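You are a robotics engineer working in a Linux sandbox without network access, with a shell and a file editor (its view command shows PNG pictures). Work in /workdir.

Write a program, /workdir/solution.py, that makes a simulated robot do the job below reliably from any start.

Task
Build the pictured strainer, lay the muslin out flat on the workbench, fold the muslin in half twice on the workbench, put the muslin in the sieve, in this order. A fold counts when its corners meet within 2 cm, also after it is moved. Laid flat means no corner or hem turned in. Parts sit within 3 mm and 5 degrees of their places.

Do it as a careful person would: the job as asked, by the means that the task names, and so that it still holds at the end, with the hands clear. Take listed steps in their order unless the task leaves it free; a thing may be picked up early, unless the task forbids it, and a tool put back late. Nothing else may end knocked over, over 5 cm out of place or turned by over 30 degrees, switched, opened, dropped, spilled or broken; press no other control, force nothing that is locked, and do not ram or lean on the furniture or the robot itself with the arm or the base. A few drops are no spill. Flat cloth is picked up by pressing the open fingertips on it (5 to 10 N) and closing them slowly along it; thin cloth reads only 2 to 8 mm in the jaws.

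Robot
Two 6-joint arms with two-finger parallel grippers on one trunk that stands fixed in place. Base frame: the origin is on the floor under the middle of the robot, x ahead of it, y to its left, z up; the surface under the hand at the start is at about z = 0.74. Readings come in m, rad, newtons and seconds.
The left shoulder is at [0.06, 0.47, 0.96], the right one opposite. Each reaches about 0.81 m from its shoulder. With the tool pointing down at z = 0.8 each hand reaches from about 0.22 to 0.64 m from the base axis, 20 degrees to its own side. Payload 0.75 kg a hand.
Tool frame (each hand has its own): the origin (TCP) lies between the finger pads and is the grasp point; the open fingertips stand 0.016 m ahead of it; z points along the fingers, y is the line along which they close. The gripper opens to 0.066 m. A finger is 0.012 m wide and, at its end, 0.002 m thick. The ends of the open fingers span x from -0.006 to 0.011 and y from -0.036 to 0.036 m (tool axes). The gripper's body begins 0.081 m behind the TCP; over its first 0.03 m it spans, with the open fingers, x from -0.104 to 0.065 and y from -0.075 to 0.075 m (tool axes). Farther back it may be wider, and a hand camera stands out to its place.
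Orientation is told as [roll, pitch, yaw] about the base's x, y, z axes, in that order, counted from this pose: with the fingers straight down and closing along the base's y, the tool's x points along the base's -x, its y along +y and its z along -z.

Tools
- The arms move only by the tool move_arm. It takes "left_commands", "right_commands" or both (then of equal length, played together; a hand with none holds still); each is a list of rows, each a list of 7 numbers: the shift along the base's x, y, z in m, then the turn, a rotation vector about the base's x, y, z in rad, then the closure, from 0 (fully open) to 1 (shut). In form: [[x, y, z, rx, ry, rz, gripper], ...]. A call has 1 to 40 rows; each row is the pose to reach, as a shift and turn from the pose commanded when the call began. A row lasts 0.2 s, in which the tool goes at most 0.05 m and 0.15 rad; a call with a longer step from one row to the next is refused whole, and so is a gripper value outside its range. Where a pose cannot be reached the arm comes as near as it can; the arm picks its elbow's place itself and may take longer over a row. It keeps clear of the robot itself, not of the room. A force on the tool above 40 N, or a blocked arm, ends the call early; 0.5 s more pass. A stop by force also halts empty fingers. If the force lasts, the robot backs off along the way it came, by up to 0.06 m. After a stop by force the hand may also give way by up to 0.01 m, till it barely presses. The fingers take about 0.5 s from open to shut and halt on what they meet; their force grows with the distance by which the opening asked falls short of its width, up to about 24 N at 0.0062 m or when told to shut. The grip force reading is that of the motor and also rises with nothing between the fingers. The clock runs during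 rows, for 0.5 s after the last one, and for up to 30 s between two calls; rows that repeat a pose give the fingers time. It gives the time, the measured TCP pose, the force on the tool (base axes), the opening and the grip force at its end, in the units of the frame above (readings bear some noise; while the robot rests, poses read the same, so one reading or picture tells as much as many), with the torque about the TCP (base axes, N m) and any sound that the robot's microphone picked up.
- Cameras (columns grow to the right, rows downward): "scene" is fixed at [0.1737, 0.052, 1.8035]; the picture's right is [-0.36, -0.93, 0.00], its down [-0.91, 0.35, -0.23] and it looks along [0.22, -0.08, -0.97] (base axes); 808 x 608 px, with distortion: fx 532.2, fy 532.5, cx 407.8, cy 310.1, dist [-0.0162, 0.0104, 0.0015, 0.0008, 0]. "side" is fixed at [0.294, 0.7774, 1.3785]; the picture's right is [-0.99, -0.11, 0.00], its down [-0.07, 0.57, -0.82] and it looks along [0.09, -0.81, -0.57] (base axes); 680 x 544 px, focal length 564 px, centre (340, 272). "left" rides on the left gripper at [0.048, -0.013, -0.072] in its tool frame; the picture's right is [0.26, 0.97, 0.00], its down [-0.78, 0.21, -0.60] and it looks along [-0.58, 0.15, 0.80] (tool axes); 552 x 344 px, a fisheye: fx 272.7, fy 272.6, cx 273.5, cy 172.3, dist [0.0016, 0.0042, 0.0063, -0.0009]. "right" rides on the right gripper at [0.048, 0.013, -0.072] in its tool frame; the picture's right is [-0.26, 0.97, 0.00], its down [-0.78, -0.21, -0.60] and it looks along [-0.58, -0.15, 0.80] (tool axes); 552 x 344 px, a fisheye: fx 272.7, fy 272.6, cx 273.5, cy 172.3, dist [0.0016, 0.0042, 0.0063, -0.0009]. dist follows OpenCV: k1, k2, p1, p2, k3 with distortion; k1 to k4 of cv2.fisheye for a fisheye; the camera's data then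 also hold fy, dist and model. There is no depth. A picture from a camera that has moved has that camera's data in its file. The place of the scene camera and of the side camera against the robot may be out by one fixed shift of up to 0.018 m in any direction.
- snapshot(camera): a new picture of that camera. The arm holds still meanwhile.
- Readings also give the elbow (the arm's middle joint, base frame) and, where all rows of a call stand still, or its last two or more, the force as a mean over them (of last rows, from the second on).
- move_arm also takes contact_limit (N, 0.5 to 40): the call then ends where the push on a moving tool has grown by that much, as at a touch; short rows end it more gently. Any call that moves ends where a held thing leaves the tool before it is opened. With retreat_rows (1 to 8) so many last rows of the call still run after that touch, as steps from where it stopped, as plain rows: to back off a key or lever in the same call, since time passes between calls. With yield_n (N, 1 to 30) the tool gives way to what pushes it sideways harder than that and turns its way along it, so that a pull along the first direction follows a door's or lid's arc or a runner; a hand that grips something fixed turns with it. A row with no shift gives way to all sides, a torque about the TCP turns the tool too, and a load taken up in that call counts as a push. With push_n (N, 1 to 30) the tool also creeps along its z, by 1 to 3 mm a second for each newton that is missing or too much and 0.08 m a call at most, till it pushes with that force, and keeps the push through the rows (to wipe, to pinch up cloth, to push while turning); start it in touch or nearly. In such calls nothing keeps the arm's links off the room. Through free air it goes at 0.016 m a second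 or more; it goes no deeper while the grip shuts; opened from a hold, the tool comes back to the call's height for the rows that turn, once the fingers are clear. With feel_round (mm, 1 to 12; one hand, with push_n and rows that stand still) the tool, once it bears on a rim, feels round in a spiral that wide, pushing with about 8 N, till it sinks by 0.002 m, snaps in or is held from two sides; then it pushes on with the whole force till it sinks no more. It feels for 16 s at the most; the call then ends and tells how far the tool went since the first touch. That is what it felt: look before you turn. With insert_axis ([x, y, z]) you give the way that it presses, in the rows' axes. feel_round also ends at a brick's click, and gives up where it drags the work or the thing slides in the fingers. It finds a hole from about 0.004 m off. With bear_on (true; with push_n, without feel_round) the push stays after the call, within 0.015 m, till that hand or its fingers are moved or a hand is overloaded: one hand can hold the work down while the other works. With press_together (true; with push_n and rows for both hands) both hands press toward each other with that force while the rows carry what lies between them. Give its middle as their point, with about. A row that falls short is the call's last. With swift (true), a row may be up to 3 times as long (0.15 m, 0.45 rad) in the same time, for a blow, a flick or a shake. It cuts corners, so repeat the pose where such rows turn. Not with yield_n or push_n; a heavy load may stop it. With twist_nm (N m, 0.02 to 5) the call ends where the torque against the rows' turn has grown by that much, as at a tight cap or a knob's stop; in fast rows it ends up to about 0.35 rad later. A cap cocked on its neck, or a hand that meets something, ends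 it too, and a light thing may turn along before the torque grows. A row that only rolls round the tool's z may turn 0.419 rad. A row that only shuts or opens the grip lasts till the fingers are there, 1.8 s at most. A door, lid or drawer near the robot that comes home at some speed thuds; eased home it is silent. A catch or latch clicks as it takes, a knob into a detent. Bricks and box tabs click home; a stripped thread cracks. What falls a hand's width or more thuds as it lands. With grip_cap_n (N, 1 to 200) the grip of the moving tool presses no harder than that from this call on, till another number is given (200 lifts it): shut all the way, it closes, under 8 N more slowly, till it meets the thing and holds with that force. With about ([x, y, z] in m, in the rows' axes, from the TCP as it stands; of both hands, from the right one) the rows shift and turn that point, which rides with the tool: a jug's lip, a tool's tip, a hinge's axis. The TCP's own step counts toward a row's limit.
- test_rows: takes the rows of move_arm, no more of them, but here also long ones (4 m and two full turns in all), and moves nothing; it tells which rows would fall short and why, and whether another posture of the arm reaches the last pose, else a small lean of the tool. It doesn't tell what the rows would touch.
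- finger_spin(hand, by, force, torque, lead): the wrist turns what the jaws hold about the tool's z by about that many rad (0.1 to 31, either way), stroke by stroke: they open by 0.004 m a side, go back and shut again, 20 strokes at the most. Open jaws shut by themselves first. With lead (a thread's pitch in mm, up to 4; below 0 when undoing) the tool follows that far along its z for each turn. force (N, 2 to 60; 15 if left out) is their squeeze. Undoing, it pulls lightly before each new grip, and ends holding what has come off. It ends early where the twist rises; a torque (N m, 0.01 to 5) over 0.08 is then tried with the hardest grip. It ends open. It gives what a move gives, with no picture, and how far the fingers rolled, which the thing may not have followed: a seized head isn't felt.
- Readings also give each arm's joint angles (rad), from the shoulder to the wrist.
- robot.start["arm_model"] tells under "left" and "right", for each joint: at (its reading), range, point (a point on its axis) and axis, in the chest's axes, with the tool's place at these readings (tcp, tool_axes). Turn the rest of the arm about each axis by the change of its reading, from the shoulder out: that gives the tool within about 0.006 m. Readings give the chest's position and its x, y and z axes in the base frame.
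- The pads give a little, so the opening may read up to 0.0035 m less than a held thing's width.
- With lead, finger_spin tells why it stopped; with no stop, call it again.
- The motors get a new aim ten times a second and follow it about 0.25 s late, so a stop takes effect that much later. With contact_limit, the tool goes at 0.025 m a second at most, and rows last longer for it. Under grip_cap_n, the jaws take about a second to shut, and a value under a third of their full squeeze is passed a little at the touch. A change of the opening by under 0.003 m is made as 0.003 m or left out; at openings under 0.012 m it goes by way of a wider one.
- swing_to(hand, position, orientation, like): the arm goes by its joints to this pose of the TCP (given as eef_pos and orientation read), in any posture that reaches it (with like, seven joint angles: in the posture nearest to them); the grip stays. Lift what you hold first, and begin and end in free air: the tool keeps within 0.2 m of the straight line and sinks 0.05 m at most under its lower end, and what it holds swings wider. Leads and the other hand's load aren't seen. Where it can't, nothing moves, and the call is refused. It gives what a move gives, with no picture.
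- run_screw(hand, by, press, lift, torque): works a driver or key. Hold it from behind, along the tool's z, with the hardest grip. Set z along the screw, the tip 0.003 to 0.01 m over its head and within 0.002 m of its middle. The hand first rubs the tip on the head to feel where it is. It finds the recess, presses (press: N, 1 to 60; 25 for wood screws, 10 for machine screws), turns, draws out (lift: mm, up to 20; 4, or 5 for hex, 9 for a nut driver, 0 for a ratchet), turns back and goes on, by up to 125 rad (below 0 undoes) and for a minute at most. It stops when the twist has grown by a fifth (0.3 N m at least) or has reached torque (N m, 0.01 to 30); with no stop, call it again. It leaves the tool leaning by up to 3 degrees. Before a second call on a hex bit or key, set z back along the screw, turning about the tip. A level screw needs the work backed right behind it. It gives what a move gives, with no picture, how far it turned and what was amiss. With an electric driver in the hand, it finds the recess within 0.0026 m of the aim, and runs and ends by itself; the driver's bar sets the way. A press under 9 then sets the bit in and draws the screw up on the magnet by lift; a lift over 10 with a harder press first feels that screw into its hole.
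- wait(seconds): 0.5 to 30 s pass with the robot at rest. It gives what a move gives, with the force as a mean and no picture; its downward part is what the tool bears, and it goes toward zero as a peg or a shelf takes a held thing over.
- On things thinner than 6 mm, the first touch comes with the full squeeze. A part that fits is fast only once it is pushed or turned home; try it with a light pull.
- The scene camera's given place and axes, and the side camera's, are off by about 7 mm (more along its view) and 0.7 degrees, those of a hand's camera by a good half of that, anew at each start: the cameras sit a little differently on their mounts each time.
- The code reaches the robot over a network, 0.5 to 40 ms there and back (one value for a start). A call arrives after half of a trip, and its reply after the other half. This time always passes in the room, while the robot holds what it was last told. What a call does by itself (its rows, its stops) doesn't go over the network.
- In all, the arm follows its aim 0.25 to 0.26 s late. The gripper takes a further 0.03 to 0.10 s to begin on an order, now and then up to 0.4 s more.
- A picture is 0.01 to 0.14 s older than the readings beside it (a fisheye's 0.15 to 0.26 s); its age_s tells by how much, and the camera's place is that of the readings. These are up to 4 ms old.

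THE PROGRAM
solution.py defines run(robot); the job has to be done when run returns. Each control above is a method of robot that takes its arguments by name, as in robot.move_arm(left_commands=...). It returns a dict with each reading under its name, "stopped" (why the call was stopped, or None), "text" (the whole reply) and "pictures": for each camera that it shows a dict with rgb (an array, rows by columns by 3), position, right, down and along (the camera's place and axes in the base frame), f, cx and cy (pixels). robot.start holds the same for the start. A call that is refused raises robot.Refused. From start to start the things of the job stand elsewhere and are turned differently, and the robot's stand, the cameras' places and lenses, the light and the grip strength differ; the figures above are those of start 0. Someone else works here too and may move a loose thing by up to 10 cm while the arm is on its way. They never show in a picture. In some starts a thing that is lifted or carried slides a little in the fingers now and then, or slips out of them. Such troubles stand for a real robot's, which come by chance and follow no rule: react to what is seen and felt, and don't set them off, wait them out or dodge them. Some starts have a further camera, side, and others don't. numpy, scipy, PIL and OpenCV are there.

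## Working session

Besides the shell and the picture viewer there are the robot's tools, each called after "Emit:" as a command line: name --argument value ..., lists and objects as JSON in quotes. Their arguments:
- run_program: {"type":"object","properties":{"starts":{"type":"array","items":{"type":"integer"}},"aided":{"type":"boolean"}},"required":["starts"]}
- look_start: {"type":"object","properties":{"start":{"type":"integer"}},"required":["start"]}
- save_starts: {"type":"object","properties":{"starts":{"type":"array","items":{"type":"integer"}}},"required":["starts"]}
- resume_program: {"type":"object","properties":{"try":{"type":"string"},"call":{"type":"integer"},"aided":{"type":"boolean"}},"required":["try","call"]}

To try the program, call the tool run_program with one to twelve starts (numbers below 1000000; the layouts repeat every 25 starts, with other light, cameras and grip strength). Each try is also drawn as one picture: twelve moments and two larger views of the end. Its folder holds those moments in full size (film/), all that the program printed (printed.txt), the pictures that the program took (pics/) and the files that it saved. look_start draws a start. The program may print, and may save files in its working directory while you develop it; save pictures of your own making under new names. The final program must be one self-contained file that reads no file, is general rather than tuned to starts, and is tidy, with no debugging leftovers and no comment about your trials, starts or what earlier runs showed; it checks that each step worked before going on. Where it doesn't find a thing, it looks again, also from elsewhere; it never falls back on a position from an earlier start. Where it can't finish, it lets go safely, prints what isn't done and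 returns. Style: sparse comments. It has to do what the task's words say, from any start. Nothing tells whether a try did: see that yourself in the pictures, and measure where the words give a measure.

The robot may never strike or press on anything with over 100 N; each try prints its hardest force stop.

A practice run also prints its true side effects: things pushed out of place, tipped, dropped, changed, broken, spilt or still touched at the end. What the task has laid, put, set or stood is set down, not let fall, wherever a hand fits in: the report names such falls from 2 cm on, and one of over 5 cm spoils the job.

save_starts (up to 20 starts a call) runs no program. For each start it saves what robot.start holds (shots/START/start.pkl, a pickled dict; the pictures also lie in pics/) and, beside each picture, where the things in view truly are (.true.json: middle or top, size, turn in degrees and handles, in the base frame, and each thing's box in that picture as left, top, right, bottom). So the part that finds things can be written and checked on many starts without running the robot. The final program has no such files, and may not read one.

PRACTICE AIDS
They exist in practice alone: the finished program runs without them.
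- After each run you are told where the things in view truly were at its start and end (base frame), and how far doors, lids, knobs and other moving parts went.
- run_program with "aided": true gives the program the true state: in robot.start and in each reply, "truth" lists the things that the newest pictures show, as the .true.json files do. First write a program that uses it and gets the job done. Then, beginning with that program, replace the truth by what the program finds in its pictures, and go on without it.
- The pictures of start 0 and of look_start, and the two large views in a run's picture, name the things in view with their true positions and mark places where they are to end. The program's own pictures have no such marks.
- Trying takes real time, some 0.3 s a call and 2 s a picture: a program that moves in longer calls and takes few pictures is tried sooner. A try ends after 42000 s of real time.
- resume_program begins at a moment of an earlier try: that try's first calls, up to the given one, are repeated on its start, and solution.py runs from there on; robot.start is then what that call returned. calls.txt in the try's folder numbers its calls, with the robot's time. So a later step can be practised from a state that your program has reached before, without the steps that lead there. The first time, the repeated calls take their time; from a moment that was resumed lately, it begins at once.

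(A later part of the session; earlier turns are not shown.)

```bash
cd /workdir; ls; wc -l src/*.py; cat mk.sh
```

```text
__pycache__
big.pkl
bl.sh
crops.py
devlib.py
fake.py
hands.py
heaps.pkl
lg.sh
mk.sh
mock.py
pics
raw.py
runs
sheet.py
shots
show.py
solution.py
src
src_v1
start0
states
t1.py
t10.py
t11.py
t12.py
t13.py
t14.py
t15.py
t16.py
t17.py
t18.py
t2.py
t20.py
t21.py
t22.py
t23.py
t24.py
t25.py
t26.py
t27.py
t28.py
t3.py
t4.py
t5.py
t6.py
t7.py
t8.py
t9.py
v
   301 src/arm.py
    62 src/arm0.py
   159 src/base.py
   275 src/build.py
   124 src/calib.py
    72 src/cloth.py
   106 src/dev.py
   177 src/edges.py
    34 src/exp1.py
    33 src/exp10.py
    16 src/exp11.py
    67 src/exp12.py
    31 src/exp13.py
    25 src/exp14.py
    24 src/exp2.py
    18 src/exp3.py
    16 src/exp4.py
    13 src/exp5.py
    20 src/exp6.py
     9 src/exp7.py
    67 src/exp8.py
    37 src/exp9.py
   311 src/fold.py
   192 src/fold_old.py
    39 src/job.py
   172 src/parts.py
   155 src/reach.py
  2555 total
#!/bin/bash
cd /workdir; cat src/base.py src/edges.py src/arm.py src/reach.py src/parts.py src/calib.py $(ls src/cloth.py 2>/dev/null) src/job.py $(ls src/build.py src/fold.py 2>/dev/null) "$@" > solution.py; python3 -m py_compile solution.py
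```

```bash
cd /workdir; cat src/base.py src/arm.py
```

```text
import re

import cv2
import numpy as np
from scipy import ndimage, optimize
from scipy.spatial.transform import Rotation

BENCH = 0.74
TIP = 0.016
GAPE = 0.066
UP = np.array([0.0, 0.0, 1.0])
DOWN = np.diag([-1.0, 1.0, -1.0])


class Failure(Exception):
    pass


def unit(v):
    v = np.asarray(v, float)
    return v / np.maximum(np.linalg.norm(v, axis=-1, keepdims=True), 1e-12)


def norm(v):
    return np.linalg.norm(v, axis=-1)


def rot(v):
    return Rotation.from_rotvec(v).as_matrix()


def rotvec(R):
    return Rotation.from_matrix(R).as_rotvec()


def rotz(a):
    return rot([0.0, 0.0, a])


def wrap(a, period=2 * np.pi):
    return (a + period / 2) % period - period / 2


def heading(v):
    return np.arctan2(v[1], v[0])


def toward(a):
    return np.array([np.cos(a), np.sin(a)])


def at(xy, z):
    xy = np.asarray(xy, float)
    return np.concatenate([xy[..., :2], np.broadcast_to(z, xy.shape[:-1])[..., None]], -1)


def frame(R, p):
    T = np.eye(4)
    T[:3, :3], T[:3, 3] = R, p
    return T


def apply(T, points):
    return np.asarray(points, float) @ T[:3, :3].T + T[:3, 3]


inv = np.linalg.inv


class View:
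    """A picture with its lens and its camera's pose."""

    def __init__(self, data):
        self.rgb = np.ascontiguousarray(data['rgb'])
        self.h, self.w = self.rgb.shape[:2]
        axes = np.array([data['right'], data['down'], data['along']], float).T
        self.pose = frame(Rotation.from_matrix(axes).as_matrix(), data['position'])
        self.f = np.array([data['f'], data.get('fy', data['f'])], float)
        self.c = np.array([data['cx'], data['cy']], float)
        self.fisheye = data.get('model') == 'fisheye'
        self.dist = np.asarray(data.get('dist', np.zeros(5)), float)

    @property
    def eye(self):
        return self.pose[:3, 3]

    def _bend(self, xy):
        k1, k2, p1, p2, k3 = self.dist
        x, y = xy[..., 0], xy[..., 1]
        r2 = np.minimum(x * x + y * y, 2.0)
        g = 1 + r2 * (k1 + r2 * (k2 + r2 * k3))
        return np.stack([x * g + 2 * p1 * x * y + p2 * (r2 + 2 * x * x),
                         y * g + p1 * (r2 + 2 * y * y) + 2 * p2 * x * y], -1)

    def _gain(self, angle):
        a, k = angle * angle, self.dist
        return 1 + a * (k[0] + a * (k[1] + a * (k[2] + a * k[3])))

    def lens(self, q):
        if self.fisheye:
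            r = np.maximum(np.hypot(q[..., 0], q[..., 1]), 1e-9)
            angle = np.minimum(np.arctan2(r, q[..., 2]), 1.6)
            xy = q[..., :2] * (angle * self._gain(angle) / r)[..., None]
        else:
            xy = self._bend(q[..., :2] / np.maximum(q[..., 2:], 1e-3))
        return xy * self.f + self.c

    def project(self, points):
        return self.lens((np.asarray(points, float) - self.eye) @ self.pose[:3, :3])

    def rays(self, pixels):
        seen = (np.asarray(pixels, float) - self.c) / self.f
        if self.fisheye:
            r = np.maximum(norm(seen), 1e-9)
            angle = r
            for _ in range(6):
                angle = r / self._gain(angle)
            q = np.concatenate([seen * (np.sin(angle) / r)[..., None], np.cos(angle)[..., None]], -1)
        else:
            xy = seen
            for _ in range(6):
                xy = xy + seen - self._bend(xy)
            q = unit(at(xy, 1.0))
        return q @ self.pose[:3, :3].T

    def ground(self, pixels, z):
        d = self.rays(pixels)
        return self.eye + d * ((z - self.eye[2]) / np.minimum(d[..., 2], -1e-3))[..., None]

    def inside(self, pixels, margin=2):
        u, v = pixels[..., 0], pixels[..., 1]
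        return (u > margin) & (v > margin) & (u < self.w - 1 - margin) & (v < self.h - 1 - margin)


def sample(image, pixels, border=cv2.BORDER_REPLICATE):
    """Bilinear values of an image at a 2-d array of pixels."""
    pixels = np.asarray(pixels, np.float32)
    return cv2.remap(image, pixels, None, cv2.INTER_LINEAR, borderMode=border)


class Plan:
    """A raster over a level plane; rows run along -x and columns along -y."""

    def __init__(self, low, high, step):
        self.high, self.step = np.asarray(high, float), step
        self.shape = tuple(np.round((self.high - low) / step).astype(int))

    def world(self, cells):
        return self.high - np.asarray(cells, float)[..., ::-1] * self.step

    def cell(self, xy):
        return ((self.high - np.asarray(xy, float)[..., :2]) / self.step)[..., ::-1]

    def grid(self):
        return self.world(np.stack(np.meshgrid(np.arange(self.shape[1]), np.arange(self.shape[0])), -1))

    def draw(self, view, z, image=None):
        image = view.rgb if image is None else image
        return sample(image, view.project(at(self.grid(), z)), cv2.BORDER_CONSTANT)


HAND = 0.2
UPPER, FORE, KINK = np.hypot(0.06, 0.3), 0.3, np.arctan2(0.06, 0.3)
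LOW = np.array([-2.9, -1.7, 0.45, -2.9, -1.7, -2.9])
HIGH = np.array([2.9, 1.19, 2.95, 2.9, 2.1, 2.9])
STICTION = np.array([3.0, 18.0, 7.0, 1.0, 4.0, 3.5]) * 1e-3
STIFFNESS = np.array([60.0, 150.0, 330.0, 30.0, 60.0, 30.0])
PAD = np.array([0.0025, 0.0, 0.0])


def spin(axis, a):
    c, s = np.cos(a), np.sin(a)
    return np.array([[c, 0, s], [0, 1, 0], [-s, 0, c]] if axis == 1 else [[c, -s, 0], [s, c, 0], [0, 0, 1]])


def between(A, B, t):
    return frame(rot(t * rotvec(B[:3, :3] @ A[:3, :3].T)) @ A[:3, :3], A[:3, 3] + t * (B[:3, 3] - A[:3, 3]))


def apart(A, B):
    return norm(B[:3, 3] - A[:3, 3]), norm(rotvec(B[:3, :3] @ A[:3, :3].T))


def shifted(T, d):
    return frame(T[:3, :3], T[:3, 3] + d)


class Arm:
    """One arm's kinematics and state. Poses are those of the pads' middle, with the joints' errors taken out."""

    def __init__(self, name, start):
        self.name, self.side = name, 1 if name == 'left' else -1
        self.shoulder = np.array(start['arm_model'][name]['point'][1]) + start['chest position']
        self.errors = np.zeros(6)
        self.read(start)
        self.aim, self.synced = self.told, False
        self.bias, self.stiction, self.drag = np.array([0, 0.005, 0.002, 0, 0.001, 0]), STICTION.copy(), np.zeros(6)
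        self.grip = float(np.clip(1 - self.width / GAPE, 0, 1))
        self.mount = self.nominal = inv(self.pose) @ View(start['pictures'][name]).pose

    def read(self, reply):
        n, s = self.name, -self.side
        self.told = told = frame(Rotation.from_euler('xyz', reply[n + '_orientation']).as_matrix() @ DOWN, reply[n + '_eef_pos'])
        joints = np.array(reply[n + '_joint angles'])[[0, 1, 3, 4, 5, 6]] * [s, 1, 1, s, 1, s]
        self.q = self.ik(shifted(told, told[:3, :3] @ PAD), joints)
        if np.abs(self.q - joints).max() > 0.02:
            self.q = joints
        self.force = np.array(reply[n + '_force'])
        self.width = reply[n + '_width']

    def chain(self, q):
        """Shoulder, elbow and wrist points, and the tool's pose."""
        R = spin(2, q[0]) @ spin(1, q[1])
        elbow = self.shoulder + R @ [0.06, 0.0, 0.3]
        R = R @ spin(1, q[2])
        wrist = elbow + FORE * R[:, 2]
        R = R @ spin(2, q[3]) @ spin(1, q[4]) @ spin(2, q[5])
        return np.array([self.shoulder, elbow, wrist]), frame(R, wrist + R @ (PAD + [0, 0, HAND]))

    def fk(self, q):
        return self.chain(q)[1]

    def ik(self, T, near=None):
        near = np.zeros(6) if near is None else near
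        w = apply(T, -PAD - [0, 0, HAND]) - self.shoulder
        bend = np.arccos(np.clip((w @ w - UPPER ** 2 - FORE ** 2) / (2 * UPPER * FORE), -1, 1))
        lift = np.arctan2(np.hypot(w[0], w[1]), w[2]) - np.arctan2(FORE * np.sin(bend), UPPER + FORE * np.cos(bend))
        M = (spin(2, heading(w)) @ spin(1, lift + bend)).T @ T[:3, :3]
        pitch, roll = np.arccos(np.clip(M[2, 2], -1, 1)), np.arctan2(M[1, 2], M[0, 2])
        if abs(wrap(roll - near[3])) > np.pi / 2:
            pitch, roll = -pitch, roll + np.pi
        roll = near[3] + wrap(roll - near[3])
        twist = heading(((spin(2, roll) @ spin(1, pitch)).T @ M)[:, 0])
        return np.array([heading(w), lift - KINK, bend + KINK, roll, pitch, near[5] + wrap(twist - near[5])])

    def reaches(self, T, margin=0.0):
        q = self.ik(T) - self.errors
        return bool(np.all(q > LOW + margin) and np.all(q < HIGH - margin) and (q[4] > 0.3 or abs(np.sin(q[3]) * np.sin(q[4])) < 0.04))

    def awkward(self, R, p):
        """A cost for each of many poses: infinite out of range, and growing as the wrist straightens out of the arm's plane."""
        w = p - R @ (PAD + [0, 0, HAND]) - self.shoulder
        bend = np.arccos(np.clip((norm(w) ** 2 - UPPER ** 2 - FORE ** 2) / (2 * UPPER * FORE), -1, 1))
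        lift = np.arctan2(norm(w[:, :2]), w[:, 2]) - np.arctan2(FORE * np.sin(bend), UPPER + FORE * np.cos(bend))
        out = at(unit(w[:, :2]), 0.0)
        forearm = np.sin(lift + bend)[:, None] * out + np.cos(lift + bend)[:, None] * UP
        across = np.cross(UP, out)
        aside, under, along = (np.sum(R[:, :, 2] * axis, -1) for axis in (across, np.cross(across, forearm), forearm))
        pitch, roll = np.arccos(np.clip(along, -1, 1)), np.abs(np.arctan2(aside, under))
        fine = (lift - KINK - self.errors[1] < HIGH[1]) & (pitch < HIGH[4] - 0.1) & (((pitch > 0.38) & (roll < 1.45)) | (np.abs(aside) < 0.012))
        return np.where(fine, np.maximum(0.6 - pitch, 0) + 0.3 * np.maximum(roll - 0.8, 0), np.inf)

    @property
    def pose(self):
        return self.fk(self.q + self.errors)

    @property
    def p(self):
        return self.pose[:3, 3]

    @property
    def tip(self):
        return apply(self.pose, [0, 0, TIP])

    def sag(self, q):
        """How far the command must lead the joints against gravity."""
        joints, T = self.chain(q)
        out = np.hypot(*(np.vstack([joints, T[:3, 3]]) - self.shoulder)[:, :2].T)
        hand = 0.65 * out[2] + 0.35 * out[3]
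        return -np.array([0, 0.032 * out[1] + 0.013 * out[2] + 0.04 * hand, 0.006 * out[2] + 0.018 * hand - 0.024 * out[1], 0, 0, 0])

    def strain(self, q, force):
        """How far the command must lead the joints for the hand to push with a force."""
        torque = np.array([(self.fk(q + d) - self.fk(q))[:3, 3] @ force for d in np.eye(6) * 1e-6]) / 1e-6
        return torque / STIFFNESS

    def guess_aim(self, stuck):
        """After a stop or a row that fell short, the commanded pose can only be guessed from the joints."""
        C = self.fk(self.q + self.sag(self.q) + self.bias + stuck * self.stiction * self.drag)
        self.aim, self.synced = shifted(C, -C[:3, :3] @ PAD), False

    def commands(self, poses, forces=None):
        """What to command so that the hand passes through these poses; also the joints' last goals and directions."""
        q, drag, out = self.q, np.zeros(6), []
        lead = self.ik(shifted(self.aim, self.aim[:3, :3] @ PAD), q) - q - self.sag(q) - self.bias
        lead = np.clip(lead, -self.stiction, self.stiction)
        for k, T in enumerate(poses):
            goal = self.ik(T, q + self.errors) - self.errors
            moving = np.abs(goal - q) > 0.001
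            drag, q = np.where(moving, np.sign(goal - q), drag), np.where(moving, goal, q)
            c = q + self.sag(q) + self.bias + np.where(drag == 0, lead, self.stiction * drag)
            C = self.fk(c if forces is None else c + self.strain(q, forces[k]))
            out.append(shifted(C, -C[:3, :3] @ PAD))
        return out, q, drag

    def learn(self, start, goal, drag, gain):
        """Updates the friction model from where the joints came to rest in free air."""
        miss = gain * np.clip(goal - self.q, -0.6 * STICTION - 0.002, 0.6 * STICTION + 0.002) * (drag != 0)
        turned = (drag * self.drag < 0) * np.where(np.abs(goal - start) < 0.06, 0.5, 0.3)
        self.stiction = np.clip(self.stiction + turned * drag * miss, 0.4 * STICTION, 1.7 * STICTION)
        self.bias = np.clip(self.bias + (1 - turned) * miss, -0.01 - STICTION, 0.01 + STICTION)

    def bearing(self, p):
        return heading(np.asarray(p)[:2] - self.shoulder[:2])

    def hold(self, tip, yaw=None, lean=0.0, most=1.3):
        """Pose with the fingertips at a point and the closing line level, leaning out no more than the reach needs."""
        yaw = self.bearing(tip) if yaw is None else yaw
        out = 1.0 if abs(wrap(yaw - self.bearing(tip))) <= np.pi / 2 else -1.0
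        for a in np.arange(lean, max(most, lean) + 0.001, 0.03):
            R = spin(2, yaw) @ spin(1, -out * a) @ DOWN
            T = frame(R, tip - TIP * R[:, 2])
            if self.reaches(T):
                break
        return T

    def body(self, q):
        """Balls that cover the arm and hand: middles and radii."""
        joints, T = self.chain(q)
        t = np.linspace(0, 1, 7)[:, None]
        hand = [[0, 0, 0], [0, 0, -0.05], [0, 0, -0.1], [0, 0, -0.15], [-0.08, 0, -0.1], [0.05, 0, -0.085],
                [0, 0.055, -0.1], [0, -0.055, -0.1]]
        balls = np.vstack([joints[0] + t * (joints[1] - joints[0]), joints[1] + t * (joints[2] - joints[1]), apply(T, hand)])
        return balls, np.array([0.06] * 7 + [0.045] * 7 + [0.02, 0.04, 0.055, 0.05, 0.04, 0.025, 0.03, 0.03])

    def hides(self, eye, points, q=None):
        """Which points the arm hides from an eye."""
        balls, radii = self.body(self.q + self.errors if q is None else q)
        ray = np.asarray(points) - eye
        t = np.clip((balls - eye) @ ray.T / np.sum(ray * ray, -1), 0, 1)
        return np.any(norm(eye + t[..., None] * ray - balls[:, None]) < radii[:, None], 0)


class Rig:
    """Moves the arms and takes pictures."""

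    def __init__(self, robot):
        self.robot = robot
        self.left, self.right = self.arms = Arm('left', robot.start), Arm('right', robot.start)
        self.scene_pose, self.halted = None, False

    def other(self, arm):
        return self.left if arm is self.right else self.right

    def take(self, reply):
        for arm in self.arms:
            arm.read(reply)
        return reply

    def play(self, plans, grips=None, forces=None, gain=0.8, **options):
        """Plays one pose a row for each arm in plans; grips and forces give its closures and pushes by row."""
        grips, forces = grips or {}, forces or {}
        aims = {arm: arm.commands(poses, forces.get(arm)) for arm, poses in plans.items()}
        starts = {arm: arm.q for arm in plans}
        reply = self.send({arm: list(zip(aims[arm][0], grips.get(arm, [arm.grip] * len(plans[arm])))) for arm in plans}, **options)
        for arm, (_, goal, drag) in aims.items():
            free = gain and arm not in forces and not self.halted
            if free and arm.synced:
                arm.learn(starts[arm], goal, drag, gain)
            arm.drag = np.where(drag == 0, arm.drag, drag)
            if free and not arm.synced and np.all(drag[:3] != 0):
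                arm.guess_aim(1.0)
        return reply

    def send(self, rows, dogged=False, swift=False):
        """Commands rows of pose and closure. It goes on after a row that falls short, and when dogged after a stop too."""
        done, count, mishaps = 0, len(next(iter(rows.values()))), 0
        while done < count:
            part, owners = {arm: [(arm.aim, arm.grip)] for arm in rows}, []
            for i in range(done, count):
                steps = [apart(part[arm][-1][0], rows[arm][i][0]) for arm in rows]
                n = int(np.ceil(max(max(d / 0.049, w / 0.147, 1e-3) for d, w in steps) / (3 if swift else 1)))
                if len(owners) + n > 40:
                    break
                for arm, way in part.items():
                    way += [(between(way[-1][0], rows[arm][i][0], j / n), rows[arm][i][1]) for j in range(1, n + 1)]
                owners += [i] * n
            commands = {arm.name + '_commands': [[*map(float, (T - arm.aim)[:3, 3]), *map(float, rotvec(T[:3, :3] @ arm.aim[:3, :3].T)),
                                                  float(grip)] for T, grip in way[1:]] for arm, way in part.items()}
            reply = self.take(self.robot.move_arm(**commands, **({'swift': True} if swift else {})))
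            short = [arm for arm in rows if arm.name + ' hand out of reach' in reply['text']]
            self.halted = bool(reply['stopped'] or short)
            row = self.halted and re.search(r'row (\d+)', reply['stopped'] or reply['text'].split('out of reach')[1])
            last = min(int(row[1]), len(owners)) if row else len(owners)
            for arm, way in part.items():
                arm.aim, arm.grip = way[last]
                if reply['stopped']:
                    arm.aim, arm.synced = arm.told, False
                elif arm in short:
                    arm.guess_aim(0.5)
            done, mishaps = owners[last - 1] + 1, mishaps + self.halted
            if mishaps > 8 or (reply['stopped'] and not dogged):
                break
        return reply

    def swing(self, arm, T):
        """Goes to a pose by an absolute command, so that the commanded pose is known again."""
        aim = arm.commands([T])[0][0]
        q = arm.ik(T) * [-arm.side, 1, 1, -arm.side, 1, -arm.side]
        angles = Rotation.from_matrix(aim[:3, :3] @ DOWN).as_euler('xyz')
        self.take(self.robot.swing_to(hand=arm.name, position=aim[:3, 3].tolist(), orientation=angles.tolist(),
                                      like=np.insert(q, 2, 0.0).tolist()))
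        arm.aim, arm.synced = aim, True

    def press(self, goals, newtons, rows=3):
        """Pushes straight down with hands that bear on something at about these poses."""
        forces = -UP * np.linspace(0, newtons, rows + 1)[1:, None]
        return self.play({arm: [T] * rows for arm, T in goals.items()}, forces={arm: forces for arm in goals})

    def move(self, paths, step=0.04, grip=None, rest=0, **options):
        """Leads each arm in paths through its poses; the arms pass them together and ease into the last."""
        paths = {arm: [arm.pose, *poses] for arm, poses in paths.items()}
        count = len(next(iter(paths.values())))
        spans = [max(max(d / step, w / 0.125, 1e-6) for d, w in (apart(*p[i:i + 2]) for p in paths.values()))
                 for i in range(count - 1)]
        marks = np.r_[0, np.cumsum(spans)]
        ease = [e for e in (0.5, 0.12) if e < 0.7 * marks[-1] and e * step > 0.002]
        top = marks[-1] - (ease[0] if ease else 0)
        times = [*np.linspace(0, top, int(np.ceil(top)) + 1)[1:], *(marks[-1] - np.array([*ease[1:], 0] if ease else []))]
        times += [marks[-1]] * rest
        index = np.clip(np.searchsorted(marks, times) - 1, 0, count - 2)
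        plans = {arm: [between(p[i], p[i + 1], (t - marks[i]) / spans[i]) for i, t in zip(index, times)]
                 for arm, p in paths.items()}
        return self.play(plans, None if grip is None else {arm: [grip] * len(times) for arm in plans}, **options)

    def go(self, arm, *poses, **options):
        return self.move({arm: poses}, **options)

    def ease_down(self, arm, goal):
        """Comes down to a pose so that every joint arrives turning as it would on the further way down."""
        q = arm.ik(goal, arm.q)
        turn = arm.ik(shifted(goal, -0.012 * UP), q) - q
        turn += np.where(turn < -1e-4, -0.007, 0.007)
        return self.play({arm: [arm.fk(q - turn * t) for t in (1, 1, 1, 0.8, 0.6, 0.4, 0.25, 0.13, 0.05, 0)]}, gain=0.55)

    def settle(self, goals, within=0.001, tries=3):
        """Corrects what is left between the hands and their goals."""
        for _ in range(tries):
            off = {arm: [T] for arm, T in goals.items() if apart(arm.pose, T)[0] > within or apart(arm.pose, T)[1] > 12 * within}
            if not off:
                break
            self.move(off)

    def jaws(self, widths, rows=1, **options):
        """Opens or shuts hands to these widths, evenly over so many rows."""
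        ramps = {arm: np.linspace(arm.grip, np.clip(1 - w / GAPE, 0, 1), rows + 1)[1:] for arm, w in widths.items()}
        return self.send({arm: [(arm.aim, g) for g in ramp] for arm, ramp in ramps.items()}, **options)

    def wait(self, seconds):
        return self.take(self.robot.wait(seconds=seconds))

    def look(self, arm=None):
        """A picture from a hand's camera or the scene camera, with the camera's calibrated pose."""
        name = arm.name if arm else 'scene'
        view = View(self.robot.snapshot(camera=name)['pictures'][name])
        if arm:
            view.pose = arm.pose @ arm.mount
        elif self.scene_pose is not None:
            view.pose = self.scene_pose
        return view
```

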